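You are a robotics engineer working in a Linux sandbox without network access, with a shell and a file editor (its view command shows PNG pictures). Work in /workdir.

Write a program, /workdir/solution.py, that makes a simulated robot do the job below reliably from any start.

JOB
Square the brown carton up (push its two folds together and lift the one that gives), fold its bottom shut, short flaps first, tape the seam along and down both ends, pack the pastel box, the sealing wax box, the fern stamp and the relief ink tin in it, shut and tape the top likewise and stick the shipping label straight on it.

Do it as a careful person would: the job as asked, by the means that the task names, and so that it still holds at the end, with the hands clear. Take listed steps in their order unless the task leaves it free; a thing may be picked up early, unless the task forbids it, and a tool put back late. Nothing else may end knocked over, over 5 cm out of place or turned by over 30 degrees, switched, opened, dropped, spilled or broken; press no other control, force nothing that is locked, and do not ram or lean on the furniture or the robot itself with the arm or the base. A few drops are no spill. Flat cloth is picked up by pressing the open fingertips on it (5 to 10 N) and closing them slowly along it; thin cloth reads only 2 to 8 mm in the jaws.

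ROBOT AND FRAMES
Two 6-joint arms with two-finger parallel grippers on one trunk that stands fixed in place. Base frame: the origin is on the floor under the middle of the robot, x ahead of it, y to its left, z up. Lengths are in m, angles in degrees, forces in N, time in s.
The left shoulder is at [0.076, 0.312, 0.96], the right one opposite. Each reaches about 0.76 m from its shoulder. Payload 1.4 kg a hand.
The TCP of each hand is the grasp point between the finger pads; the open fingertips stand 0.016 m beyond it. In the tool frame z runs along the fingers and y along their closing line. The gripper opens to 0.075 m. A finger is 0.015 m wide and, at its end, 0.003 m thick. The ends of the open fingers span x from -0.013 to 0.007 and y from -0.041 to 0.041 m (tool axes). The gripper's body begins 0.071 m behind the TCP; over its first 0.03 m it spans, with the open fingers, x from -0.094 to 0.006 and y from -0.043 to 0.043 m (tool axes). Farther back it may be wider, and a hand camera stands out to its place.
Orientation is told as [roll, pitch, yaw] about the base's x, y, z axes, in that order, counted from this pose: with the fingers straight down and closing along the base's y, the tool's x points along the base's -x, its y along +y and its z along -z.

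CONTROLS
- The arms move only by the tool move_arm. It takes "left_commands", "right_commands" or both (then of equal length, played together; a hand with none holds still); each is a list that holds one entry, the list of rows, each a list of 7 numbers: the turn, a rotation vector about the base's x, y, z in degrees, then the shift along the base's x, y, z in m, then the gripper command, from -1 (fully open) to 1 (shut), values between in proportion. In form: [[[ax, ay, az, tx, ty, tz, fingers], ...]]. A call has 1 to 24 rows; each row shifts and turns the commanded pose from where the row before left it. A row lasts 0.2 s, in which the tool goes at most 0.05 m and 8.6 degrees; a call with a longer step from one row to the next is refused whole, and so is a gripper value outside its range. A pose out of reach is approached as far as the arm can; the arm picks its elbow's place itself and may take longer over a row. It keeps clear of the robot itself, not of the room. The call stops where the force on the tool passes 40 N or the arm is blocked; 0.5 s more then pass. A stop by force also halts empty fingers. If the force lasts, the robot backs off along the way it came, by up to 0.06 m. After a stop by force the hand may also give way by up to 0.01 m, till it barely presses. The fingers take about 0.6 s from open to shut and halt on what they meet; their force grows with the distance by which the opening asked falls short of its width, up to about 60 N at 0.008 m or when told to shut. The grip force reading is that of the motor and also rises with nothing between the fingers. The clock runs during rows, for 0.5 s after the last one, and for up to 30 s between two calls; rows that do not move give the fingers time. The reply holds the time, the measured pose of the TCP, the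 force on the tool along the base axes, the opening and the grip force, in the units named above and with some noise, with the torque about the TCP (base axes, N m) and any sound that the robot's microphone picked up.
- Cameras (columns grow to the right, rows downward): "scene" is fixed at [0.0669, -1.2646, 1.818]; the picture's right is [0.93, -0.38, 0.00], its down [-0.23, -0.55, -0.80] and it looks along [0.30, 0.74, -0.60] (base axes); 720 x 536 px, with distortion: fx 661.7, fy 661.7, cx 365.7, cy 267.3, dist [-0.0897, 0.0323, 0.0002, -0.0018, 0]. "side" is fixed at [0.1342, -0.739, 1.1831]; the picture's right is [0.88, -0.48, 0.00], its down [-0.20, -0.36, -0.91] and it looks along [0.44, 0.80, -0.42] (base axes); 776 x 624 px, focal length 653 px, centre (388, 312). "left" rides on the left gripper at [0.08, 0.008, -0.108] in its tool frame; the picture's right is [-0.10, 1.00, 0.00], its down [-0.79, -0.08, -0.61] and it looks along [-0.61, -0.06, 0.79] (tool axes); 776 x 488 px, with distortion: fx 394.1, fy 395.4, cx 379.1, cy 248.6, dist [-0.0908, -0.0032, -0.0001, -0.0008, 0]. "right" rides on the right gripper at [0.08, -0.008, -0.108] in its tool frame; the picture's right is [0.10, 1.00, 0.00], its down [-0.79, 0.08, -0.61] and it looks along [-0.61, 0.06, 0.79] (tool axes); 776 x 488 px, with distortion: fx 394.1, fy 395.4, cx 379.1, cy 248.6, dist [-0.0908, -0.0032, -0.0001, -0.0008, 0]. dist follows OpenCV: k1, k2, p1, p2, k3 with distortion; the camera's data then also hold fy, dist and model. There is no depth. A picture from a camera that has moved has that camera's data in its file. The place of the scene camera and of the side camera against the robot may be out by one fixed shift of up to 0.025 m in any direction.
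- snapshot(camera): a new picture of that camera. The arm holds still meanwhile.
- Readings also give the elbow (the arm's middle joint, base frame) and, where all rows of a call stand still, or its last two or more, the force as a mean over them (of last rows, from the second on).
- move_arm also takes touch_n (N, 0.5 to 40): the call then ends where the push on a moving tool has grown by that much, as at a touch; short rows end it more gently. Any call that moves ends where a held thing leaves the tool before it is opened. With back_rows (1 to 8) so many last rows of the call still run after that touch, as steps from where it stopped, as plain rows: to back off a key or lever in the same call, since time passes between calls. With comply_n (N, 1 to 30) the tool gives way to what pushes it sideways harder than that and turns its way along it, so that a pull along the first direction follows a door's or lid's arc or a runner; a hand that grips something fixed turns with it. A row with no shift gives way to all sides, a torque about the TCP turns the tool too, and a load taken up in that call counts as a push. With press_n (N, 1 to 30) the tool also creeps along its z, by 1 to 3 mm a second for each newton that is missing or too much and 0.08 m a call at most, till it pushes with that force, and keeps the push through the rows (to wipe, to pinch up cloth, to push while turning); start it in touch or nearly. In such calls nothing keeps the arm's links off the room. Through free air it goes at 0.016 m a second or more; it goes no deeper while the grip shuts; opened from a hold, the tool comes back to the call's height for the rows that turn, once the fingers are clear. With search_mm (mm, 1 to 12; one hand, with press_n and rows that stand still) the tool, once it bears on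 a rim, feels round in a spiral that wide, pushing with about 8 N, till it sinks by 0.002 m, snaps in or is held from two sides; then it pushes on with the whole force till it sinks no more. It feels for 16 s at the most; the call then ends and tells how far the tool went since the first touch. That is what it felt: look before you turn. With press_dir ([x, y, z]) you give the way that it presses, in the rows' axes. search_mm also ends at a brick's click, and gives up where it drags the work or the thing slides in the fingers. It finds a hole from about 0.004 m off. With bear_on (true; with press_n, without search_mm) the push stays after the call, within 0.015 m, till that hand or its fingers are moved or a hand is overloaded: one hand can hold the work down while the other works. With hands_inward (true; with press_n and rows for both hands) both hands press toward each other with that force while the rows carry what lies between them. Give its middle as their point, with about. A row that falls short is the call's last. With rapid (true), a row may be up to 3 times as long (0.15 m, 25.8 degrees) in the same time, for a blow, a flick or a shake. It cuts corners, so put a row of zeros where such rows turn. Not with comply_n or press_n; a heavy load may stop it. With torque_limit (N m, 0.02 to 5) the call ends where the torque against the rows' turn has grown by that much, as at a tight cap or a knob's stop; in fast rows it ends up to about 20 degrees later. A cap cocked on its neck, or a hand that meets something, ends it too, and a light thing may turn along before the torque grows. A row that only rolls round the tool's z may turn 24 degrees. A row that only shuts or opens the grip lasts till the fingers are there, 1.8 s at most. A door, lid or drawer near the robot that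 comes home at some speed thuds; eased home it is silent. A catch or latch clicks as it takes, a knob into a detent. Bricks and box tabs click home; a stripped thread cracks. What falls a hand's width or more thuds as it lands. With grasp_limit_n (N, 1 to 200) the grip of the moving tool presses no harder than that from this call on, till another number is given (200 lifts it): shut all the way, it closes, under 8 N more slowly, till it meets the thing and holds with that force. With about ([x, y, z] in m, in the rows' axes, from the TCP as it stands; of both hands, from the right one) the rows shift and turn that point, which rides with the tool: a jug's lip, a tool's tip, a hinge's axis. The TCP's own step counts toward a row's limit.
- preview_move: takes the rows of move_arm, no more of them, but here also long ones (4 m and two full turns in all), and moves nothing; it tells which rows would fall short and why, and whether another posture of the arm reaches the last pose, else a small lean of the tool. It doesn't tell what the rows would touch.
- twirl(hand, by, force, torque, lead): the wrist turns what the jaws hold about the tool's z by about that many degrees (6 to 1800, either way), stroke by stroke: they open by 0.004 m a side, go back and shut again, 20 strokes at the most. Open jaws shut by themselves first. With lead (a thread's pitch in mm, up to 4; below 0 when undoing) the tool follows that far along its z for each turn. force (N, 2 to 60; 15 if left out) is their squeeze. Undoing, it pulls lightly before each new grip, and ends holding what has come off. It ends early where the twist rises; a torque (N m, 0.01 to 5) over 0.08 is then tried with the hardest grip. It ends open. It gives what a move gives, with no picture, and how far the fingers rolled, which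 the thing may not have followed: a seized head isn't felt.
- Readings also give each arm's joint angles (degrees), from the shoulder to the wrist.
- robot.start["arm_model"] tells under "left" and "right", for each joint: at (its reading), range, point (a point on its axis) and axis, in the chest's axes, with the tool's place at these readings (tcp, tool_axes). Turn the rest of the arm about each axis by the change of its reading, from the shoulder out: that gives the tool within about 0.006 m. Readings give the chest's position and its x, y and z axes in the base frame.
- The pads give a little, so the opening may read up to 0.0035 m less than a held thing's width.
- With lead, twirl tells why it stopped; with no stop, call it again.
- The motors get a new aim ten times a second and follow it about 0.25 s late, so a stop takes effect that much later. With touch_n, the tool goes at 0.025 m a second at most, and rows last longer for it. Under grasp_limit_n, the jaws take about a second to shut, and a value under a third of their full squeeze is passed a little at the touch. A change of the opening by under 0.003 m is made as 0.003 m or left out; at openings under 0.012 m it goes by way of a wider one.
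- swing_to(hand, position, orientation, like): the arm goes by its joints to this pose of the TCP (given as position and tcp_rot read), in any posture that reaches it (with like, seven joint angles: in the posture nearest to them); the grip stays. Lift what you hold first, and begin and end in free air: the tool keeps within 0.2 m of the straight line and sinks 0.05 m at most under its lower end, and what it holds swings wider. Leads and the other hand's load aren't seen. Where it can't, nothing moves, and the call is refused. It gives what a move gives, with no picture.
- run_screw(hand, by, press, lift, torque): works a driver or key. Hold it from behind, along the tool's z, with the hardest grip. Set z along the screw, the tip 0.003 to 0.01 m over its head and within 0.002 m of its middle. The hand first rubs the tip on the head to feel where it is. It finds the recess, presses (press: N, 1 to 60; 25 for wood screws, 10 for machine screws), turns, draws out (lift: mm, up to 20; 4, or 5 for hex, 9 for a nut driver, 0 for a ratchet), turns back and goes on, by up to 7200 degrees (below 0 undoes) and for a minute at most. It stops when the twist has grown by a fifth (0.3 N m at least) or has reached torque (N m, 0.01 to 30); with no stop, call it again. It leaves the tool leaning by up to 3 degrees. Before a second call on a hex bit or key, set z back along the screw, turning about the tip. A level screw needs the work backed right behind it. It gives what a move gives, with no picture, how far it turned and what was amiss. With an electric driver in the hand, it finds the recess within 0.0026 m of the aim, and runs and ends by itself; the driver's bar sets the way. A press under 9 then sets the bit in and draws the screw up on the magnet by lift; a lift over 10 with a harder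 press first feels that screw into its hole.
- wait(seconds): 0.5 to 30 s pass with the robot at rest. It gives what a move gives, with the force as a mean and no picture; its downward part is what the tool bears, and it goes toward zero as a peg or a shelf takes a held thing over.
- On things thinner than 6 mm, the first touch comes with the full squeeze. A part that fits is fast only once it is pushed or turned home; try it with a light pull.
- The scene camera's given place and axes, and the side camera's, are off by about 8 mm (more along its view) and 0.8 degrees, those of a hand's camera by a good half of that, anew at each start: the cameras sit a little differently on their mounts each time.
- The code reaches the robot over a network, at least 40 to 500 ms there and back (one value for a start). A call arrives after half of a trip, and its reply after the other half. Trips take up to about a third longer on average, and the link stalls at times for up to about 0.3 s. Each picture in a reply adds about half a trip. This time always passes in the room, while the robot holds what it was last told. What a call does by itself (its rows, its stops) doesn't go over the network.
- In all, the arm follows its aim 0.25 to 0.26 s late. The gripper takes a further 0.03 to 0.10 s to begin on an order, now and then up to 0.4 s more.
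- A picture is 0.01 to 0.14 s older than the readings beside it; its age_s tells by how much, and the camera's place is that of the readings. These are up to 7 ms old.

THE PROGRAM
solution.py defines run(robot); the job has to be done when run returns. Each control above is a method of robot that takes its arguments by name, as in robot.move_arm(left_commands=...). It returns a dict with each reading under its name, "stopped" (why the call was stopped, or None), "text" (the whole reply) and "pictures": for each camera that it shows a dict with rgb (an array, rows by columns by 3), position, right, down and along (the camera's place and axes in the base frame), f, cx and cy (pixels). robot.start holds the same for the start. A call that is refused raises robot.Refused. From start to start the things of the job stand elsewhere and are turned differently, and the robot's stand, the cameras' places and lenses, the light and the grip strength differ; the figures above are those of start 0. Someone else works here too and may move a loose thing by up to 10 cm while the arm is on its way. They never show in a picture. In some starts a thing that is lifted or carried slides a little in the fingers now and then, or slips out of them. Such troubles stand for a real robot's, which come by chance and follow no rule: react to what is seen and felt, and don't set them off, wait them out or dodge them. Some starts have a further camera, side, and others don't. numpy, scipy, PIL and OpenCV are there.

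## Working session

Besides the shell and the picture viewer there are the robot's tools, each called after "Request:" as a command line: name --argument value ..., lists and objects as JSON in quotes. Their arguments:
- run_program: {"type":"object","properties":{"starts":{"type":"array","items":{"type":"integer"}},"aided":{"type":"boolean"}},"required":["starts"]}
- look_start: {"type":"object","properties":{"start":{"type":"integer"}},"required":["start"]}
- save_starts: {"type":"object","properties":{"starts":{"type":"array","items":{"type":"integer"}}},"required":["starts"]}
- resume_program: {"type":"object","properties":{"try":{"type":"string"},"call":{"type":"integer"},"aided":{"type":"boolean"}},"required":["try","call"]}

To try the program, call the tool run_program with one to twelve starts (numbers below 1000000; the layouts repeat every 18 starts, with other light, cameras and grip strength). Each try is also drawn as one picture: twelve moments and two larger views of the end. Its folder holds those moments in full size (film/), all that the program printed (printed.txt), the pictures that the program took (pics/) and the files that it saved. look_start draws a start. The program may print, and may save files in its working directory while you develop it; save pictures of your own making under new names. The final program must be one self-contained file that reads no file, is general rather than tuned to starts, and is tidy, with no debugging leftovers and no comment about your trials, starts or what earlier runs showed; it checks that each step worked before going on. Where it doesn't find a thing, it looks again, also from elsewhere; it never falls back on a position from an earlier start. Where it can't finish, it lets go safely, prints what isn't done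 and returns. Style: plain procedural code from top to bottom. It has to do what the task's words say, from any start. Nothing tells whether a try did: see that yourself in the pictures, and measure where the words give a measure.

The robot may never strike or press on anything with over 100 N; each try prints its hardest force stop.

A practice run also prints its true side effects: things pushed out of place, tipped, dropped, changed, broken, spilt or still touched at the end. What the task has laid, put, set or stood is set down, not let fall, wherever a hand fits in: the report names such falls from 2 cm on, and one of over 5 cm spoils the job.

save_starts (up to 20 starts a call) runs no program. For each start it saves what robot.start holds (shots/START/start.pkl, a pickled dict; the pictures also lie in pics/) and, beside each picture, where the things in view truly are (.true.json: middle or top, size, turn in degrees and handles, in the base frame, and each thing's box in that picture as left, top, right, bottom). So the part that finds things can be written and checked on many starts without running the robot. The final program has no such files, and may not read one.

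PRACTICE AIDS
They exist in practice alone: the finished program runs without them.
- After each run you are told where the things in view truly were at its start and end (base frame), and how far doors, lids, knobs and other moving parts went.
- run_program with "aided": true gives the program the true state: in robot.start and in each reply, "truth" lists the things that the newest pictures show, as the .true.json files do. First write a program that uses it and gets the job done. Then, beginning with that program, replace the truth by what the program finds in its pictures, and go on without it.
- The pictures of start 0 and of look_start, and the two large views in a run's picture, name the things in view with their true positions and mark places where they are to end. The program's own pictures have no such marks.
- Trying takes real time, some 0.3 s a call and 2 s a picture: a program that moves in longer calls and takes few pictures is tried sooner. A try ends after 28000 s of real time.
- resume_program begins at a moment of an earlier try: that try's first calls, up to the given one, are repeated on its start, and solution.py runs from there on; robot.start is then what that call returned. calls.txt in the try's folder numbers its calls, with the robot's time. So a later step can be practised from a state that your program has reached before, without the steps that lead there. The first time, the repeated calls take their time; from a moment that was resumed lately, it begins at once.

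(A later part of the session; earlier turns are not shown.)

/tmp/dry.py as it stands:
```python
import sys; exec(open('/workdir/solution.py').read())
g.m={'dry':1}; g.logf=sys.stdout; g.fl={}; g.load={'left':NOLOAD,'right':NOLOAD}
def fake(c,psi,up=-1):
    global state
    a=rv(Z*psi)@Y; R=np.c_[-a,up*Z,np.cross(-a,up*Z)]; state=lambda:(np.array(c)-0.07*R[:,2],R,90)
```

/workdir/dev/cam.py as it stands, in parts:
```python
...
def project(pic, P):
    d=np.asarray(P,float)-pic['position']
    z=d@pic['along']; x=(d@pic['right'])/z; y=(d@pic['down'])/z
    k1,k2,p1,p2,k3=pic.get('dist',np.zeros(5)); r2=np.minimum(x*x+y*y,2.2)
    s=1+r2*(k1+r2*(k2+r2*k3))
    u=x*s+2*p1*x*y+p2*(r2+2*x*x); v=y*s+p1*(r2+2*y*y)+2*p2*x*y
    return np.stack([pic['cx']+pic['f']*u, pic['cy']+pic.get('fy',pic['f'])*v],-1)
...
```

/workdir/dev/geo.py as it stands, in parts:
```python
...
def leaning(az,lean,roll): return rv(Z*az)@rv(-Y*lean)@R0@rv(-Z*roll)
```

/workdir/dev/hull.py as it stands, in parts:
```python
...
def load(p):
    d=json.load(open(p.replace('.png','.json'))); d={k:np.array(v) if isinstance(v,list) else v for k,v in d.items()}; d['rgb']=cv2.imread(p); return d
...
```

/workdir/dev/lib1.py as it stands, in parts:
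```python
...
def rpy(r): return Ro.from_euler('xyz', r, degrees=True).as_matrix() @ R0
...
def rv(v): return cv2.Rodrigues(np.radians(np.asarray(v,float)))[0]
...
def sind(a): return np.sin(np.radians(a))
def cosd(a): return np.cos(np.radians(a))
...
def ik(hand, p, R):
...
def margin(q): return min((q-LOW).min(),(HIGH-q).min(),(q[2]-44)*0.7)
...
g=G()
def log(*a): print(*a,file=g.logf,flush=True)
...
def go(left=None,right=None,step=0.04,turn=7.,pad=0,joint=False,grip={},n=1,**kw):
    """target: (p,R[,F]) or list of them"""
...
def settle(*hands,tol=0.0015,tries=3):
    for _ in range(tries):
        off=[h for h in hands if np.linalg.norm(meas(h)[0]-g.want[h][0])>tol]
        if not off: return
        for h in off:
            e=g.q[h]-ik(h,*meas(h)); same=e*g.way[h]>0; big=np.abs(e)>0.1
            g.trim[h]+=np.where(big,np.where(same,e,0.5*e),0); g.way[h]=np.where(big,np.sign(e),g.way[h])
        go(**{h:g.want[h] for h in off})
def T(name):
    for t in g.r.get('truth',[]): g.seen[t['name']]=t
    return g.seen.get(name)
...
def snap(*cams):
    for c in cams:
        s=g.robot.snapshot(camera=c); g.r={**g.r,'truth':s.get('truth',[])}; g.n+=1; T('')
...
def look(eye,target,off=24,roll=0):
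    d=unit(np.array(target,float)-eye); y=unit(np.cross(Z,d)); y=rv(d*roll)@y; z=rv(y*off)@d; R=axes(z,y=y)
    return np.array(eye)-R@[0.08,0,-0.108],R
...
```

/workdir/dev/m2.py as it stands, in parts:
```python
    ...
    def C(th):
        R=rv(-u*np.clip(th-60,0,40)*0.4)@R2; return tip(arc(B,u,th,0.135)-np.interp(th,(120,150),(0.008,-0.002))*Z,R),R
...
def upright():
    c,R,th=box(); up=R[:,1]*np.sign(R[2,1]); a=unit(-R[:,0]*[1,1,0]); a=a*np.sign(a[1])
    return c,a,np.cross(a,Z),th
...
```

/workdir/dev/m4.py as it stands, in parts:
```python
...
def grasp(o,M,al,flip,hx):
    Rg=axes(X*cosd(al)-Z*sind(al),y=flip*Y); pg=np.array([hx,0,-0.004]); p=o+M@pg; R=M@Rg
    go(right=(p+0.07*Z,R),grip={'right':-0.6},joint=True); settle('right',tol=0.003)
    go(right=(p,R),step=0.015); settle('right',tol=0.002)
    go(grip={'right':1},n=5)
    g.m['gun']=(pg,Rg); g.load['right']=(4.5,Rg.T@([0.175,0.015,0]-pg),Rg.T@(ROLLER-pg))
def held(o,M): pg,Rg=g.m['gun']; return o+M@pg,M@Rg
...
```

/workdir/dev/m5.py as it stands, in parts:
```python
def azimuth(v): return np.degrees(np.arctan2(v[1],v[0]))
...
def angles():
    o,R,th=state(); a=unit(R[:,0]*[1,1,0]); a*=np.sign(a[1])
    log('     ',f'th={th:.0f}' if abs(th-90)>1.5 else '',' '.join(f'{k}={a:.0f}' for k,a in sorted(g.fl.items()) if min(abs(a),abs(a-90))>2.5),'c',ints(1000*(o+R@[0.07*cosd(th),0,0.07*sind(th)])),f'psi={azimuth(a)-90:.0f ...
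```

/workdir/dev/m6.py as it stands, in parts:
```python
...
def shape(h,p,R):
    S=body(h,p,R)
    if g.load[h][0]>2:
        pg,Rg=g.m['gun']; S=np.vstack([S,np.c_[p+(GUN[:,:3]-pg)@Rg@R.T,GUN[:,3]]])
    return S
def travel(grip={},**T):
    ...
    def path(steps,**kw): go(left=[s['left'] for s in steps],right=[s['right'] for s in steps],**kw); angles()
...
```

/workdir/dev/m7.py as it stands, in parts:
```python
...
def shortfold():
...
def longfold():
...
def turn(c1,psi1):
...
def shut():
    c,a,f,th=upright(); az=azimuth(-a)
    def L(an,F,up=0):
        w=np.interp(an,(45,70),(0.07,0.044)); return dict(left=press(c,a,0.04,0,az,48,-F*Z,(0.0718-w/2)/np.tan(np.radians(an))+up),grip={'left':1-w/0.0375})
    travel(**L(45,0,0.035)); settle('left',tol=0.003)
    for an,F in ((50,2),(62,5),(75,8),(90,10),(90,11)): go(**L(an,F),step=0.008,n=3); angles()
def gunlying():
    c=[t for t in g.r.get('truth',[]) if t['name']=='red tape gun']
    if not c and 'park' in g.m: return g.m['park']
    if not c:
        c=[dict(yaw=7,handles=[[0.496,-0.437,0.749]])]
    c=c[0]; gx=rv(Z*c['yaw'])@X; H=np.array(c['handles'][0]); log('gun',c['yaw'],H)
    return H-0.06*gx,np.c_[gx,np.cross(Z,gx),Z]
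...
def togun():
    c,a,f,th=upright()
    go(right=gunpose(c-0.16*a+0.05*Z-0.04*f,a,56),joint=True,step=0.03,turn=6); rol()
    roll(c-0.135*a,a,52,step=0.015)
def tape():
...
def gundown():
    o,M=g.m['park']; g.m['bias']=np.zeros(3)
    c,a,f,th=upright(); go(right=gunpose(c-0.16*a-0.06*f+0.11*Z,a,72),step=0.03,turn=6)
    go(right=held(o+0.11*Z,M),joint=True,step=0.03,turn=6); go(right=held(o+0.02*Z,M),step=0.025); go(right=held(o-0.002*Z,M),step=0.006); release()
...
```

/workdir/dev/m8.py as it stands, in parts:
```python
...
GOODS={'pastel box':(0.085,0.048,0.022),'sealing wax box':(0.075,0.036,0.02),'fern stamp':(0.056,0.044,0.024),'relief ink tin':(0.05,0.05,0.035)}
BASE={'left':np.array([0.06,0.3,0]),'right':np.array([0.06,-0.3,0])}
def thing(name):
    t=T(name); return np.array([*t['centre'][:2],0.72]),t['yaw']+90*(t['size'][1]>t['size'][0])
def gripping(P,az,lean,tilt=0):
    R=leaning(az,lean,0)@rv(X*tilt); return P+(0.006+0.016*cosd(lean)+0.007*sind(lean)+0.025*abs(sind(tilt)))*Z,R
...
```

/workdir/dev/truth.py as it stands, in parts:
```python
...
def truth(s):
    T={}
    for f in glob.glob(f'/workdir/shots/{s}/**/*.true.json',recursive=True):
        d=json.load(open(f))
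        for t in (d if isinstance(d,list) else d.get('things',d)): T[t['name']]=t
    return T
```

View /workdir/view/b.jpg

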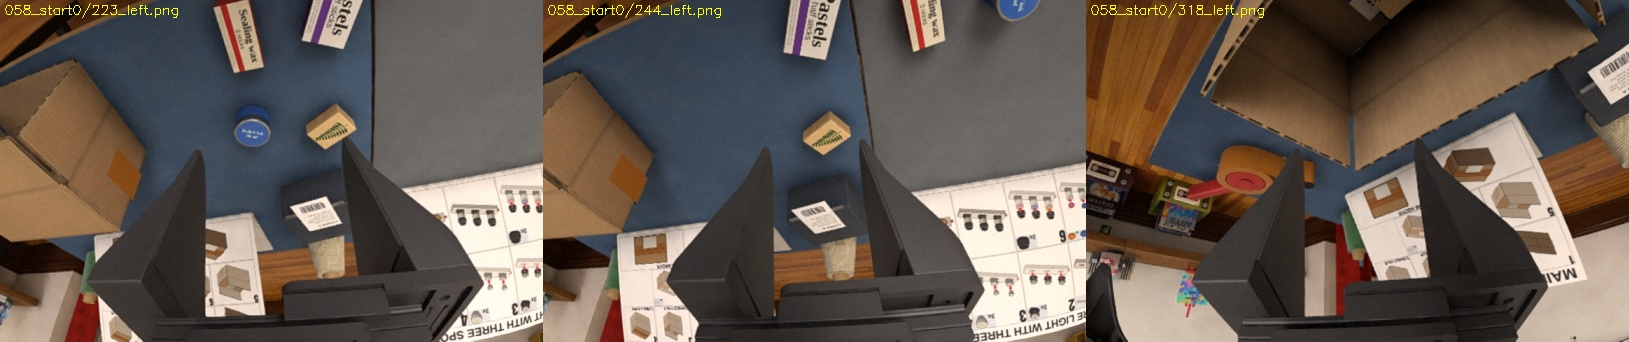

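```bash
cd /workdir; grep -n "458.8" runs/058_start0/calls.txt
python3 - <<'EOF'
s=open('/workdir/dev/m8.py').read()
s=s[:s.index('def gripping')]
s+='''def gripping(P,az,lean,tilt=0,off=0,high=0.006):
    R=leaning(az,lean,0)@rv(X*tilt); return P-off*(rv(Z*az)@X)+(high+0.016*cosd(lean)+0.007*sind(lean)+0.025*abs(sind(tilt)))*Z,R
def pick(h,name,like=0,off=0,high=0.006):
    P,yaw=thing(name); size=GOODS[name]; C=[]
    for az,lean,tilt in itertools.product(range(0,360,15 if 'tin' in name else 180),range(0,51,5),(0,-6,6,-12,12)):
        p,R=gripping(P,yaw+az,lean,tilt,off,high); q=ik(h,p,R); m=min(margin(q),margin(ik(h,p+0.05*Z,R)))
        C.append((round(min(m,8)*5-abs(lean-like)*0.5-abs(tilt)-abs(q[5])*0.03),az,lean,tilt))
    _,az,lean,tilt=max(C); p,R=gripping(P,yaw+az,lean,tilt,off,high); log('  pick',name,max(C))
    travel(**{h:(p+0.05*Z,R)},grip={h:-1}); settle(h,tol=0.003)
    go(**{h:(p,R)},step=0.015); go(grip={h:1},n=1,grasp_limit_n=15); log('  width',g.r[h+'_grip_width'],size[1])
    go(**{h:(p+0.05*Z,R)},step=0.02); return lean,tilt,g.r[h+'_grip_width']
def letgo(h,w): go(grip={h:max(-1,1-(w+0.012)/0.0375)},n=3)
def shift(h,name,P):
    lean,tilt,w=pick(h,name); p,R=gripping(P,azimuth(P-BASE[h]),lean,tilt)
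    go(**{h:(p+0.05*Z,R)},joint=True); go(**{h:(p-0.001*Z,R)},step=0.015); letgo(h,w); go(**{h:(p+0.06*Z,R)},step=0.03)
def pack(name,x):
    L,W,H=GOODS[name]; tin='tin' in name; off=0 if tin else L/2-0.017
    lean,tilt,w=pick('left',name,0 if tin else 20,off,H-0.012); c,a,f,th=upright(); k=azimuth(f); P=c+x*a-(0.029 if tin else 0.035)*f; P[2]=0
    def at(z,lean): return P+z*Z,rv(f*x*130)@leaning(k,lean,0)
    def easy(z): return next((at(z,l) for l in range(0,40,2) if margin(ik('left',*at(z,l)))>6))
    log('  margins',[round(margin(ik('left',*at(u,0)))) for u in (0.95,0.9,0.85,0.8,0.78)])
    travel(left=easy(0.955)); settle('left',tol=0.003); angles()
    go(left=[easy(z) for z in (0.92,0.88,0.84,0.80)],step=0.02); angles(); go(left=easy(0.788 if tin else 0.781),step=0.008); angles(); log(T(name)['centre'],T(name)['tilt'])
    letgo('left',w); log(T(name)['centre'],T(name)['tilt'])
    go(left=[easy(z) for z in (0.84,0.88,0.92)],step=0.03); angles()
'''
open('/workdir/dev/m8.py','w').write(s)
EOF
cat > dev/e38.py <<'EOF'
def main():
    for k in (('pastel box',0),('sealing wax box',-0.06),('fern stamp',0.06),('relief ink tin',0)): pack(*k)
    travel(left=look(np.array([0.33,0.05,1.08]),[0.42,0.03,0.75])); snap('left'); go(grip={'left':-0.3},grasp_limit_n=200)
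    turn(np.array([0.46,-0.09,0]),3); shortfold(); snap('scene')
EOF
dev/b e38; python3 -c "
exec(open('/tmp/dry.py').read())
print(rv(X*0.06*130)@[0,0,1])"
```

```text
205:205 458.8 s move_arm
[ 0.    -0.136  0.991]
```

Request:
resume_program --try "058_start0" --call 205 --aided true

```text
start 0: the program ran to its end; ended at 565 s after 44 calls; force stops 0; side effects: fern stamp was let fall 2 cm into its place; picture: runs/059_start0/film.png
truly, at the start (base frame, m): brown carton middle [0.54, -0.063, 0.722], turned -111.0 degrees; pastel box middle [0.405, 0.252, 0.731], turned -26.0 degrees; brown carton inside top [0.498, -0.047, 0.793], turned -111.0 degrees; sealing wax box middle [0.414, 0.148, 0.73], turned -4.0 degrees; fern stamp middle [0.572, 0.229, 0.732], turned -149.0 degrees; relief ink tin middle [0.535, 0.124, 0.737], turned 62.0 degrees; shipping label middle [0.703, 0.185, 0.795], turned -78.0 degrees; brown carton back bottom flap middle [0.409, -0.163, 0.731], turned to 0.0 degrees (shut 90.0, open 0.0); brown carton front bottom flap middle [0.459, -0.032, 0.722], turned to 0.0 degrees (shut 90.0, open 0.0); brown carton right bottom flap middle [0.4, -0.197, 0.724], turned to -0.0 degrees (shut 90.0, open 0.0); brown carton left bottom flap middle [0.476, -0.001, 0.728], turned to 0.0 degrees (shut 90.0, open 0.0); brown carton back wall middle [0.489, -0.194, 0.731], turned to 178.0 degrees (shut 90.0, open 0.0); brown carton right wall middle [0.477, -0.227, 0.724], turned to 2.0 degrees (shut 90.0, open 0.0); brown carton left wall middle [0.553, -0.031, 0.728], turned to 2.0 degrees (shut 90.0, open 0.0); brown carton back top flap middle [0.57, -0.225, 0.731], turned to 0.0 degrees (shut 90.0, open 0.0);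 brown carton right top flap middle [0.554, -0.256, 0.724], turned to -0.0 degrees (shut 90.0, open 0.0)
truly, at the end (base frame, m): brown carton middle [0.491, 0.036, 0.773], turned -91.0 degrees; pastel box middle [0.403, 0.045, 0.735], turned 0.0 degrees; sealing wax box middle [0.4, -0.016, 0.737], turned -3.0 degrees; fern stamp middle [0.386, 0.103, 0.739], turned -85.0 degrees; relief ink tin middle [0.392, 0.045, 0.763], turned -46.0 degrees; shipping label middle [0.703, 0.185, 0.795], turned -78.0 degrees; brown carton back top flap middle [0.348, 0.036, 0.859], turned to 1.3 degrees (shut 90.0, open 0.0); brown carton front top flap middle [0.491, 0.036, 0.859], turned to -1.4 degrees (shut 90.0, open 0.0); brown carton left top flap middle [0.42, 0.144, 0.855], turned to -1.5 degrees (shut 90.0, open 0.0); brown carton right top flap middle [0.417, -0.071, 0.855], turned to 0.0 degrees (shut 90.0, open 0.0); brown carton back wall middle [0.347, 0.036, 0.772], turned to 90.9 degrees (shut 90.0, open 0.0); brown carton left wall middle [0.421, 0.143, 0.773], turned to 89.1 degrees (shut 90.0, open 0.0); brown carton right wall middle [0.417, -0.071, 0.773], turned to 89.1 degrees (shut 90.0, open 0.0); brown carton back bottom flap middle [0.383, 0.036, 0.722], turned to 89.9 degrees (shut 90.0, open 0.0); brown carton left bottom flap middle [0.421, 0.107, 0.726], turned to 89.8 degrees (shut 90.0, open 0.0); brown carton right bottom flap middle [0.417, -0.035, 0.726], turned to 89.8 degrees (shut 90.0, open 0.0)
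truly, parts that move: brown carton back bottom flap turns from 90 (shut) to 0 (open) degrees: 0 at the start, 0 to 90 on the way, 89.9 at the end; brown carton front bottom flap turns from 90 (shut) to 0 (open) degrees: 0 at the start, 0 to 0 on the way, 0 at the end; brown carton right bottom flap turns from 90 (shut) to 0 (open) degrees: -0 at the start, -0 to 89.8 on the way, 89.8 at the end; brown carton left bottom flap turns from 90 (shut) to 0 (open) degrees: 0 at the start, 0 to 89.8 on the way, 89.8 at the end; brown carton back wall turns from 90 (shut) to 0 (open) degrees: 178 at the start, 90.9 to 178 on the way, 90.9 at the end; brown carton right wall turns from 90 (shut) to 0 (open) degrees: 2 at the start, 2 to 89.1 on the way, 89.1 at the end; brown carton left wall turns from 90 (shut) to 0 (open) degrees: 2 at the start, 2 to 89.1 on the way, 89.1 at the end; brown carton back top flap turns from 90 (shut) to 0 (open) degrees: 0 at the start, 0 to 1.3 on the way, 1.3 at the end
```

```bash
cd /workdir; dev/r | cut -c1-130; dev/pics "" 0.8 2
```

```text
/workdir/runs/059_start0
resumed /workdir/runs/058_start0/hist.pkl 458.8 458.8 pick pastel box (39, 0, 20, 0) travel left 4 (20, 0)
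t463.7 L e1,0,1/0 F0,0,-1
t465.6 L e-1,1,0/0 F0,0,-2
t468.6 L e-3,1,-1/1 F0,0,0 width 0.0477 0.048
t470.2 L e-3,2,0/1 F1,0,-1 margins [1, 12, 18, 21, 22] travel left 4 (20, 0)
t474.2 L e-1,-1,-1/1 F0,0,-1 c 420,29,773 psi=-0 
t476.8 L e1,0,-1/0 F0,0,-1 c 420,29,773 psi=-0 
t478.6 L e0,1,-1/0 F0,0,0 c 420,29,773 psi=-0 [0.408, 0.038, 0.755] 21
t480.4 L e-1,1,-3/0 F0,0,0[0.404, 0.038, 0.735] 0
t482.7 L e1,2,2/0 F0,0,-2 c 419,29,773 psi=-0 pick sealing wax box (40, 0, 20, 0) travel left 4 (20, 0)
t487.4 L e-1,-2,1/0 F0,0,-1
t489.2 L e-3,-1,-1/0 F0,0,0
t493.1 L e-4,-1,-3/0 F-1,0,2 width 0.0356 0.036
t494.8 L e-2,0,-1/1 F0,0,1 margins [-7, 6, 12, 16, 17] travel left 3 (6, 12)
t499.4 L e-3,0,1/1 F0,0,-1 c 419,29,773 psi=-0 
t502.1 L e-1,2,-1/0 F0,0,1 c 419,29,773 psi=-0 
t503.7 L e0,1,-1/0 F0,0,0 c 419,29,773 psi=-0 [0.405, -0.023, 0.759] 20
t505.3 L e0,1,-2/0 F0,0,0[0.401, -0.023, 0.737] 0
t507.5 L e1,2,1/1 F0,-1,-2 c 419,29,773 psi=-0 pick fern stamp (38, 0, 20, 0) travel left 4 (12, 12)
t512.2 L e-2,2,-2/0 F-1,0,2
t513.4 L e-3,1,-2/1 F0,0,2
t514.7 L e2,1,1/0 F0,0,0
t516.5 L e2,1,2/0 F1,0,-2
t520.0 L e1,1,-1/0 F0,0,0 width 0.0438 0.044
t521.6 L e0,1,-1/0 F0,0,1 margins [1, 13, 23, 26, 27] travel left 4 (6, 12)
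t525.7 L e-3,1,-4/2 F0,0,-1
t526.9 L e2,0,-2/0 F0,0,-1
t528.1 L e0,0,2/1 F0,0,-1 c 419,29,773 psi=-0 
t530.7 L e1,1,0/1 F0,0,0 c 419,29,773 psi=-1 
t532.3 L e0,0,1/0 F0,0,0 c 419,29,773 psi=-1 [0.393, 0.098, 0.763] 23
t534.2 L e0,1,1/0 F0,0,0[0.386, 0.102, 0.739] 0
t536.4 L e-1,1,-1/1 F0,0,1 c 419,36,773 psi=-1 pick relief ink tin (40, 45, 0, 0) travel left 4 (12, 0)
t541.0 L e-1,1,2/0 F0,0,-2
t542.9 L e-2,1,1/0 F0,0,-1
t545.9 L e-2,-1,-2/0 F0,0,1 width 0.0488 0.05
t547.5 L e-1,0,-2/1 F0,0,0 margins [1, 12, 18, 21, 22] travel left 4 (0, 12)
t551.9 L e-5,1,2/1 F0,0,0
t553.1 L e3,-1,-1/0 F0,0,-1
t554.4 L e-2,2,-3/1 F0,0,1
t555.6 L e3,-3,3/1 F0,0,-1 c 419,36,773 psi=-1 
t558.2 L e0,1,-3/0 F0,0,1 c 419,36,773 psi=-1 
t559.7 L e0,1,-2/0 F0,0,0 c 419,36,773 psi=-1 [0.392, 0.045, 0.764] 2
t561.6 L e0,1,-2/0 F0,0,0[0.392, 0.045, 0.763] 0
t563.8 L e0,2,-4/1 F0,0,2 c 419,36,773 psi=-1 travel left 4 (0, 0) WARN ('left', array([ 35., 65., 13., 111., 86., 22.]))FAIL reac
```

View /workdir/view/b.jpg

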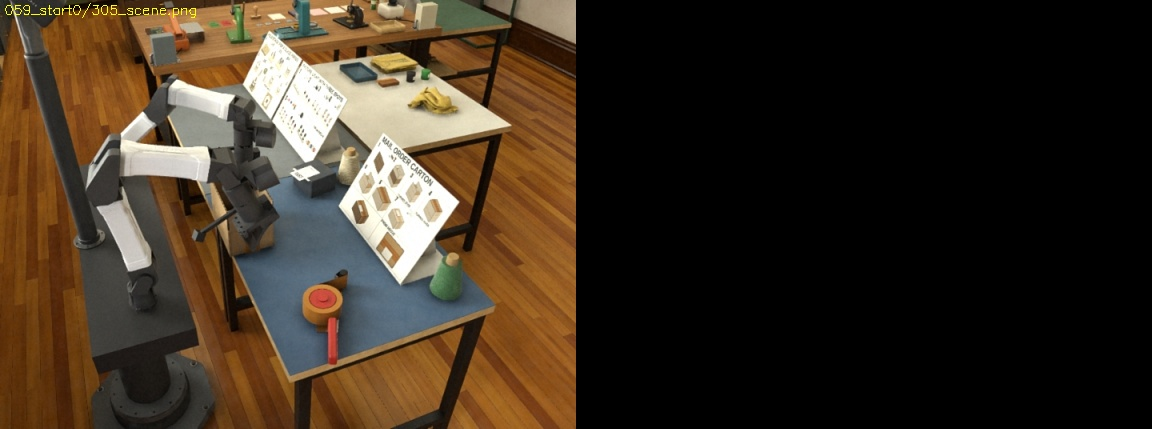

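```bash
cd /workdir; grep -n "563.8" runs/059_start0/calls.txt
cat > dev/e39.py <<'EOF'
def regun():
    o,M=gunlying(); grasp(o,M,80,-1,0.10); g.m['park']=(o,M); go(right=held(o+0.12*Z,M),step=0.02)
def main():
    go(grip={'left':-0.3},grasp_limit_n=200)
    turn(np.array([0.46,-0.09,0]),3); shortfold()
    travel(right=(np.array([0.34,-0.36,0.98]),rpy([0,-20,0])),grip={'right':1})
    turn(np.array([0.46,-0.10,0]),52); longfold(); regun(); shut(); togun(); tape(); snap('scene'); gundown(); snap('side')
EOF
dev/b e39
```

```text
248:248 563.8 s move_arm
```

Request:
resume_program --try "059_start0" --call 248 --aided true

```text
start 0: the program ran to its end; ended at 824 s after 116 calls; force stops 0; side effects: none; picture: runs/060_start0/film.png
truly, at the start (base frame, m): brown carton middle [0.54, -0.063, 0.722], turned -111.0 degrees; pastel box middle [0.405, 0.252, 0.731], turned -26.0 degrees; brown carton inside top [0.498, -0.047, 0.793], turned -111.0 degrees; sealing wax box middle [0.414, 0.148, 0.73], turned -4.0 degrees; fern stamp middle [0.572, 0.229, 0.732], turned -149.0 degrees; relief ink tin middle [0.535, 0.124, 0.737], turned 62.0 degrees; shipping label middle [0.703, 0.185, 0.795], turned -78.0 degrees; brown carton back bottom flap middle [0.409, -0.163, 0.731], turned to 0.0 degrees (shut 90.0, open 0.0); brown carton front bottom flap middle [0.459, -0.032, 0.722], turned to 0.0 degrees (shut 90.0, open 0.0); brown carton right bottom flap middle [0.4, -0.197, 0.724], turned to -0.0 degrees (shut 90.0, open 0.0); brown carton left bottom flap middle [0.476, -0.001, 0.728], turned to 0.0 degrees (shut 90.0, open 0.0); brown carton back wall middle [0.489, -0.194, 0.731], turned to 178.0 degrees (shut 90.0, open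 0.0); brown carton right wall middle [0.477, -0.227, 0.724], turned to 2.0 degrees (shut 90.0, open 0.0); brown carton left wall middle [0.553, -0.031, 0.728], turned to 2.0 degrees (shut 90.0, open 0.0); brown carton back top flap middle [0.57, -0.225, 0.731], turned to 0.0 degrees (shut 90.0, open 0.0); brown carton right top flap middle [0.554, -0.256, 0.724], turned to -0.0 degrees (shut 90.0, open 0.0)
truly, at the end (base frame, m): brown carton middle [0.516, -0.046, 0.772], turned -40.0 degrees; shipping label middle [0.703, 0.185, 0.795], turned -78.0 degrees; red tape gun middle [0.509, -0.42, 0.749], turned 65.0 degrees; brown carton front top flap middle [0.493, -0.074, 0.823], turned to 89.8 degrees (shut 90.0, open 0.0); brown carton left top flap middle [0.417, -0.055, 0.819], turned to 89.7 degrees (shut 90.0, open 0.0); brown carton left wall middle [0.389, -0.033, 0.772], turned to 89.0 degrees (shut 90.0, open 0.0); brown carton back top flap middle [0.448, -0.13, 0.823], turned to 90.0 degrees (shut 90.0, open 0.0); brown carton front bottom flap middle [0.493, -0.074, 0.722], turned to 90.0 degrees (shut 90.0, open 0.0); brown carton right top flap middle [0.525, -0.148, 0.819], turned to 89.7 degrees (shut 90.0, open 0.0); brown carton back wall middle [0.425, -0.157, 0.772], turned to 91.0 degrees (shut 90.0, open 0.0); brown carton back bottom flap middle [0.448, -0.13, 0.722], turned to 90.0 degrees (shut 90.0, open 0.0); brown carton right wall middle [0.552, -0.171, 0.772], turned to 89.0 degrees (shut 90.0, open 0.0); label feeder middle [0.741, 0.193, 0.757], turned -78.0 degrees; green twine cone middle [0.885, -0.443, 0.787], turned -90.0 degrees; cream twine cone middle [0.885, 0.187, 0.787], turned -90.0 degrees; leaflet middle [0.869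, -0.165, 0.853], turned -90.0 degrees
truly, parts that move: brown carton back bottom flap turns from 90 (shut) to 0 (open) degrees: 0 at the start, 0 to 90 on the way, 90 at the end; brown carton front bottom flap turns from 90 (shut) to 0 (open) degrees: 0 at the start, 0 to 90.1 on the way, 90 at the end; brown carton right bottom flap turns from 90 (shut) to 0 (open) degrees: -0 at the start, -0 to 89.8 on the way, 89.7 at the end; brown carton left bottom flap turns from 90 (shut) to 0 (open) degrees: 0 at the start, 0 to 89.8 on the way, 89.7 at the end; brown carton back wall turns from 90 (shut) to 0 (open) degrees: 178 at the start, 90.9 to 178 on the way, 91 at the end; brown carton right wall turns from 90 (shut) to 0 (open) degrees: 2 at the start, 2 to 89.1 on the way, 89 at the end; brown carton left wall turns from 90 (shut) to 0 (open) degrees: 2 at the start, 2 to 89.1 on the way, 89 at the end; brown carton back top flap turns from 90 (shut) to 0 (open) degrees: 0 at the start, 0 to 90.4 on the way, 90 at the end
```

```bash
cd /workdir; dev/r | cut -c1-130 | grep -v "^t[0-9.]* [LR] e[^ ]* F[^ ]*$" | awk 'NR%2==0 || /heard|<|FAIL|WARN|TEXT/' | head -90; dev/pics "" 0.6 3
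```

```text
resumed /workdir/runs/059_start0/hist.pkl 563.8 563.8
t573.9 L e0,0,-2/1 F0,0,0 c 418,36,773 psi=-1 
t581.5 L e2,0,0/0 F0,0,0 c 462,-87,773 psi=3 travel left 3 (0, 6) travel right 4 (0, 0)
t588.4 L e0,1,0/0 F0,0,0 R e-1,-1,-3/0 F0,0,0
t593.7 L e-3,-6,1/1 F1,-2,0 R e-3,5,-3/1 F-1,2,1 lt=6 rt=7 c 462,-84,773 psi=3 est 11,12 2,2
t596.7 L e-2,6,1/2 F2,-5,-4 R e-2,-7,-3/2 F-1,3,0 lt=14 rt=17 c 463,-84,773 psi=2 est 21,23 6,3
t599.5 L e-3,-4,-3/1 F1,-5,-5 R e-2,-4,-3/1 F0,4,-2 lt=49 rt=30 c 463,-84,772 psi=2 est 49,38 7,4
t602.7 L e-2,1,-7/1 F0,-1,-4 R e-1,-4,-1/1 F-1,1,-1 rt=59 c 463,-84,772 psi=2 est 81,67 5,2
t606.0 L e-3,3,-1/1 F1,0,-5 R e-1,-1,-3/1 F0,-1,-3 lt=117 rt=98 c 462,-83,772 psi=2 est 109,102 4,4
t609.5 L e4,-6,12/3 F0,3,-5 R e2,1,-1/0 F0,-1,-3 ft=-5 lt=133 rt=138 c 462,-82,772 psi=2 est 127,140 6,3
t612.4 L e2,1,7/2 F0,5,-5 R e2,4,1/1 F0,-3,-3 lt=148 rt=146 c 462,-82,772 psi=2 est 145,149 7,4
t632.0 L e-1,0,-4/1 F0,0,0 R e0,-1,-2/1 F0,0,0 c 463,-80,772 psi=1 
t637.5 R e-1,-1,-1/0 F0,0,1(45.0, (-1, 0, 50)) travel left 4 (0, 0)
t647.7 L e-3,-3,0/1 F0,1,1 c 469,-102,774 psi=49 
t656.3 L e2,1,-1/0 F1,-1,0 R e-1,-1,-2/0 F1,1,-1
t659.5 R e-1,0,0/0 F1,1,-2 c 470,-102,772 psi=50 
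t662.9 L e4,6,1/1 F0,-4,-2 R e-3,-3,-7/1 F4,5,-4 bt=13 ft=7 c 471,-101,772 psi=50 est 16,19 4,7
t665.7 L e3,5,2/1 F-3,-7,-5 R e-10,-4,-14/3 F6,7,-6 bt=33 ft=13 c 471,-101,772 psi=50 est 23,39 8,11
t668.6 L e-2,0,1/1 F-3,-5,-5 R e-12,-6,-18/4 F6,7,-9 bt=56 ft=42 c 470,-101,772 psi=50 est 46,63 8,11
t671.8 L e-8,-2,0/2 F2,-3,-9 R e-8,-4,-14/3 F1,1,-7 c 470,-101,772 psi=50 est 84,100 9,7 c 470,-101,772 psi=50 
t698.6 R e1,2,-4/1 F0,0,0 travel left 3 (0, 0)
t704.9 L e-2,2,-2/1 F1,-1,-7 bt=76 ft=69 c 470,-101,772 psi=50 
t708.2 L e-3,3,6/1 F5,-4,-16 c 470,-101,772 psi=50 
t716.9 R e1,-1,2/1 F0,1,0 roller -163,-40,51 ('-169,-39,43', 61) F 0,0,0 c 470,-102,772 psi=50 
t721.0 L e-2,3,6/1 F6,-5,-16 R e0,0,-2/1 F-1,2,-1 roller -117,-1,0 ('-122,3,-9', 54) F 2,1,-1 c 470,-102,772 psi=50 <rip>
t722.6 L e-2,3,6/1 F7,-6,-18 R e-2,1,-3/1 F-3,4,-1 roller -115,-1,-1 ('-121,1,-10', 55) F 5,1,-1 c 470,-102,772 psi=50 <snap, rip>
t724.5 R e-2,0,-6/1 F-4,3,-1 roller -115,0,17 ('-121,2,8', 54) F 5,0,-1 c 470,-102,772 psi=50 <rip>
t727.9 L e-3,3,6/1 F4,-4,-17 R e0,-2,-7/1 F0,0,0 roller -121,-1,38 ('-125,2,29', 55) F 0,1,0 c 470,-102,772 psi=50 
t732.8 R e1,-2,-2/1 F0,1,-2 roller -119,3,78 ('-127,4,72', 68) F 1,0,-2 c 471,-102,772 psi=50 
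t735.6 R e2,-1,-4/1 F0,1,-2 roller -85,1,74 ('-92,3,71', 73) F 0,1,-2 c 471,-102,772 psi=50 <rip>
t737.1 R e4,-2,0/1 F0,1,-3 roller -90,2,66 ('-98,5,64', 75) F 1,1,-3 c 471,-102,772 psi=50 
t738.5 R e6,-5,2/2 F0,1,-6 roller -88,2,65 ('-96,5,64', 75) F 1,1,-6 c 471,-102,772 psi=50 <rip, rip>
t741.6 R e6,-5,2/2 F0,2,-6 roller -35,1,65 ('-42,3,64', 76) F 1,1,-6 c 471,-102,772 psi=50 
t746.4 L e0,0,0/0 F0,0,0 c 471,-102,772 psi=50 
t751.9 L e0,1,1/0 F0,-1,-8 c 471,-102,772 psi=50 <rip, rip, rip>
t756.6 R e3,-4,-4/1 F0,2,-7 roller 35,-3,61 ('27,0,64', 87) F 1,1,-7 c 471,-102,772 psi=50 <rip, rip, rip>
t763.0 R e-1,-2,-4/1 F0,0,0 roller 91,1,64 ('86,2,70', 103) F 0,0,0 c 471,-102,772 psi=50 
t769.9 R e0,1,-2/0 F0,0,0 roller 117,0,69 ('118,1,80', 134) F 0,0,0 c 471,-102,772 psi=50 
t775.9 R e0,-2,-2/0 F0,0,0 roller 127,-1,33 ('129,-3,43', 149) F 0,0,0 c 471,-102,772 psi=50 <rip>
t779.8 L e-15,2,-1/5 F-1,0,-13 R e2,-3,-2/1 F3,-3,-1 roller 114,0,26 ('120,-1,36', 150) F -4,-1,-1 c 471,-102,772 psi=50 <rip>
t783.3 L e-11,2,0/4 F2,-2,-11 R e0,-1,0/1 F-1,0,0 roller 122,1,-1 ('122,0,9', 149) F 1,-1,0 c 471,-102,772 psi=50 
t788.0 R e0,0,3/1 F0,0,-1 roller 132,2,1 ('133,1,11', 127) F 0,0,-1 c 471,-102,772 psi=50 
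t792.8 R e0,-3,-4/0 F-3,-2,3 roller 149,-8,-7 ('147,-4,1', 117) F 1,-3,3 c 471,-102,772 psi=50 
t798.9 L e-3,1,0/1 F0,0,0 <snap>
```

View /workdir/view/b.jpg

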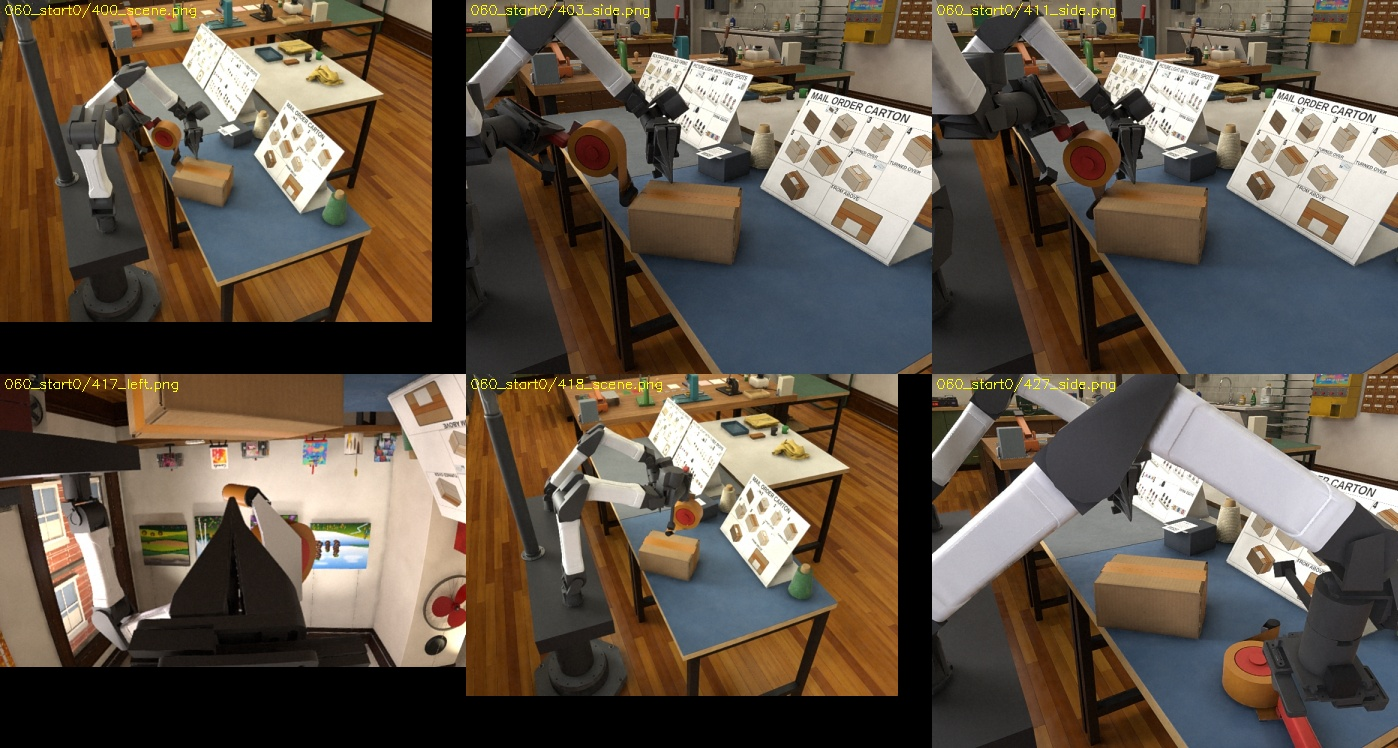

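```bash
cd /workdir; cat dev/crop; dev/r | sed -n '/t716.9/,/t735.6/p' | cut -c1-150; python3 - <<'EOF'
from PIL import Image
a=Image.open('/workdir/runs/060_start0/pics/427_side.png').crop((250,270,500,460)).resize((750,570),Image.LANCZOS)
b=Image.open('/workdir/runs/060_start0/pics/418_scene.png').crop((270,240,420,354)).resize((750,570),Image.LANCZOS)
im=Image.new('RGB',(1500,570)); im.paste(a,(0,0)); im.paste(b,(750,0)); im.save('/workdir/view/b.jpg',quality=90)
EOF
```

```text
#!/usr/bin/env python3
# dev/crop camera x0 y0 x1 y1 scale [cols] [run]: crops of the latest run's pictures of that camera
import sys,glob,cv2,numpy as np
cam=sys.argv[1]; x0,y0,x1,y1=map(int,sys.argv[2:6]); s=float(sys.argv[6]); cols=int(sys.argv[7]) if len(sys.argv)>7 else 4
r=sys.argv[8] if len(sys.argv)>8 else sorted(glob.glob('/workdir/runs/*'))[-1]
F=[f for f in sorted(glob.glob(f'{r}/pics/*_{cam}.png')) if '/000_' not in f]; I=[]
for f in F:
    a=cv2.resize(cv2.imread(f)[y0:y1,x0:x1],None,fx=s,fy=s,interpolation=cv2.INTER_CUBIC); cv2.putText(a,f.split('/')[-1][:3],(3,14),0,0.5,(0,255,255),1); I.append(a)
cols=min(cols,len(I)); I+=[I[0]*0]*(-len(I)%cols)
cv2.imwrite('/workdir/view/b.jpg',np.vstack([np.hstack(I[i:i+cols]) for i in range(0,len(I),cols)]))
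t716.9 R e1,-1,2/1 F0,1,0 roller -163,-40,51 ('-169,-39,43', 61) F 0,0,0 c 470,-102,772 psi=50 
t719.2 R e0,-1,0/1 F0,1,0 roller -134,-1,1 ('-139,1,-8', 56) F 0,1,0 c 470,-102,772 psi=50 
t721.0 L e-2,3,6/1 F6,-5,-16 R e0,0,-2/1 F-1,2,-1 roller -117,-1,0 ('-122,3,-9', 54) F 2,1,-1 c 470,-102,772 psi=50 <rip>
t722.6 L e-2,3,6/1 F7,-6,-18 R e-2,1,-3/1 F-3,4,-1 roller -115,-1,-1 ('-121,1,-10', 55) F 5,1,-1 c 470,-102,772 psi=50 <snap, rip>
t724.5 R e-2,0,-6/1 F-4,3,-1 roller -115,0,17 ('-121,2,8', 54) F 5,0,-1 c 470,-102,772 psi=50 <rip>
t726.2 R e-1,1,-7/1 F-3,3,-1 roller -115,1,35 ('-123,4,24', 55) F 5,0,-1 c 470,-102,772 psi=50 
t727.9 L e-3,3,6/1 F4,-4,-17 R e0,-2,-7/1 F0,0,0 roller -121,-1,38 ('-125,2,29', 55) F 0,1,0 c 470,-102,772 psi=50 
t730.4 R e1,-1,-8/1 F0,1,-1 roller -127,0,59 ('-132,2,52', 60) F 0,1,-1 c 470,-102,772 psi=50 
t732.8 R e1,-2,-2/1 F0,1,-2 roller -119,3,78 ('-127,4,72', 68) F 1,0,-2 c 471,-102,772 psi=50 
t735.6 R e2,-1,-4/1 F0,1,-2 roller -85,1,74 ('-92,3,71', 73) F 0,1,-2 c 471,-102,772 psi=50 <rip>
```

View /workdir/view/b.jpg

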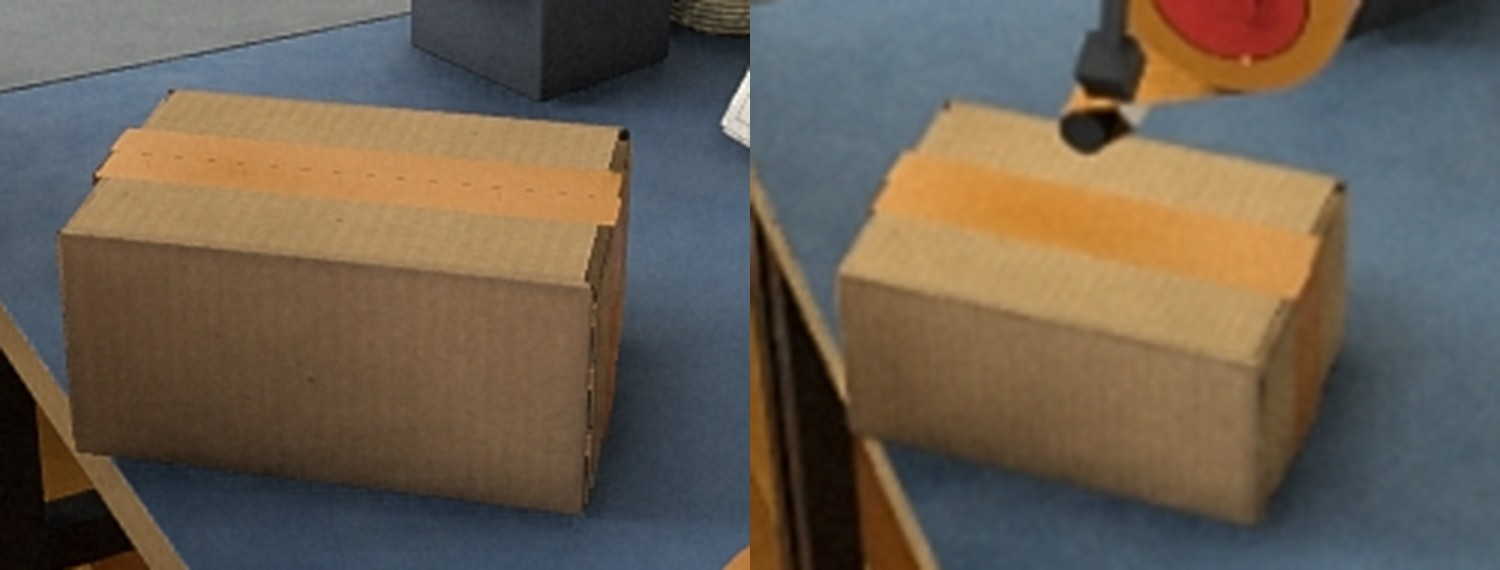

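```bash
cd /workdir; tail -3 runs/060_start0/calls.txt; python3 - <<'EOF'
import sys,pickle,numpy as np,cv2; sys.path.insert(0,'/workdir/dev')
from cam import *; from truth import truth
I=[]
for n in range(18):
    S=pickle.load(open(f'/workdir/shots/{n}/start.pkl','rb')); T=truth(n); L=np.array(T['shipping label']['centre'])
    for k,p in S['pictures'].items():
        if k=='scene': continue
        d=(L-p['position'])@p['along']; u,v=project(p,L); h,w=p['rgb'].shape[:2]; r=int(0.1*p['f']/max(d,0.01))
        if d>0 and r<u<w-r and r*0.7<v<h-r: I.append((r,n,k,cv2.resize(p['rgb'][max(0,int(v-r*0.7)):int(v+r),int(u-r):int(u+r)],(400,340),interpolation=cv2.INTER_CUBIC)))
I.sort(key=lambda e:-e[0]); print([(e[:3]) for e in I])
J=[e[3] for e in I[:8]]; cv2.imwrite('/workdir/view/b.jpg',np.vstack([np.hstack(J[:4]),np.hstack(J[4:8])])[...,::-1])
import json,glob
for e in pickle.load(open('/workdir/runs/060_start0/hist.pkl','rb'))[-40:]:
    for t in e[0].get('truth',[]):
        if t['name'] in('label feeder','leaflet','green twine cone'): T[t['name']]=t
for k in ('label feeder','leaflet','green twine cone'): print(T.get(k))
EOF
```

```text
362 820.8 s move_arm
363 822.7 s move_arm
364 823.2 s snapshot
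[(117, 15, 'side'), (106, 1, 'left'), (105, 6, 'side'), (104, 4, 'side'), (102, 6, 'left'), (102, 10, 'left'), (97, 10, 'right'), (97, 14, 'left'), (97, 15, 'left'), (94, 4, 'left'), (93, 7, 'left'), (92, 5, 'right'), (91, 4, 'right'), (90, 11, 'right'), (88, 9, 'left'), (88, 15, 'right'), (87, 5, 'left'), (87, 8, 'right'), (86, 9, 'right'), (84, 16, 'right'), (84, 17, 'right'), (83, 12, 'right'), (82, 1, 'right'), (82, 11, 'left'), (80, 17, 'left'), (79, 7, 'right'), (78, 11, 'side'), (75, 2, 'left'), (75, 5, 'side'), (75, 14, 'right'), (74, 2, 'right'), (74, 3, 'right'), (72, 13, 'left'), (71, 8, 'side'), (70, 0, 'right'), (69, 1, 'side'), (67, 0, 'left'), (66, 12, 'side'), (59, 9, 'side'), (57, 17, 'side'), (56, 0, 'side'), (56, 3, 'side'), (56, 10, 'side'), (51, 13, 'side'), (47, 7, 'side'), (47, 16, 'side'), (46, 14, 'side'), (36, 2, 'side')]
{'name': 'label feeder', 'centre': [0.741, 0.193, 0.757], 'size': [0.12, 0.118, 0.075], 'yaw': -78.0, 'tilt': 0, 'foot_top_z': [0.72, 0.795]}
None
None
```

View /workdir/view/b.jpg

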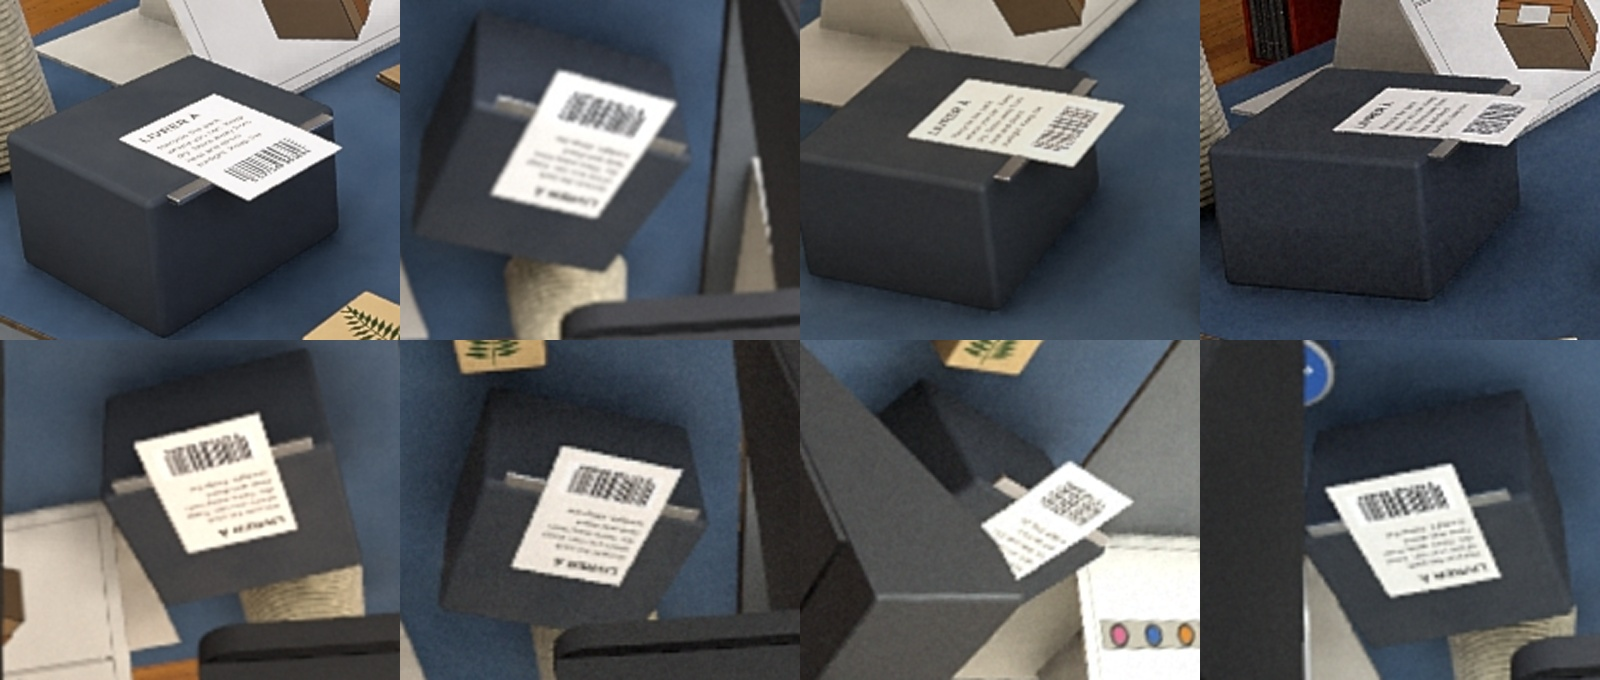

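```bash
cd /workdir; python3 - <<'EOF'
from PIL import Image
a=Image.open('/workdir/runs/060_start0/pics/403_side.png').crop((490,150,776,440)).resize((858,870),Image.LANCZOS)
a.save('/workdir/view/b.jpg',quality=90)
EOF
```

```text
(no output)
```

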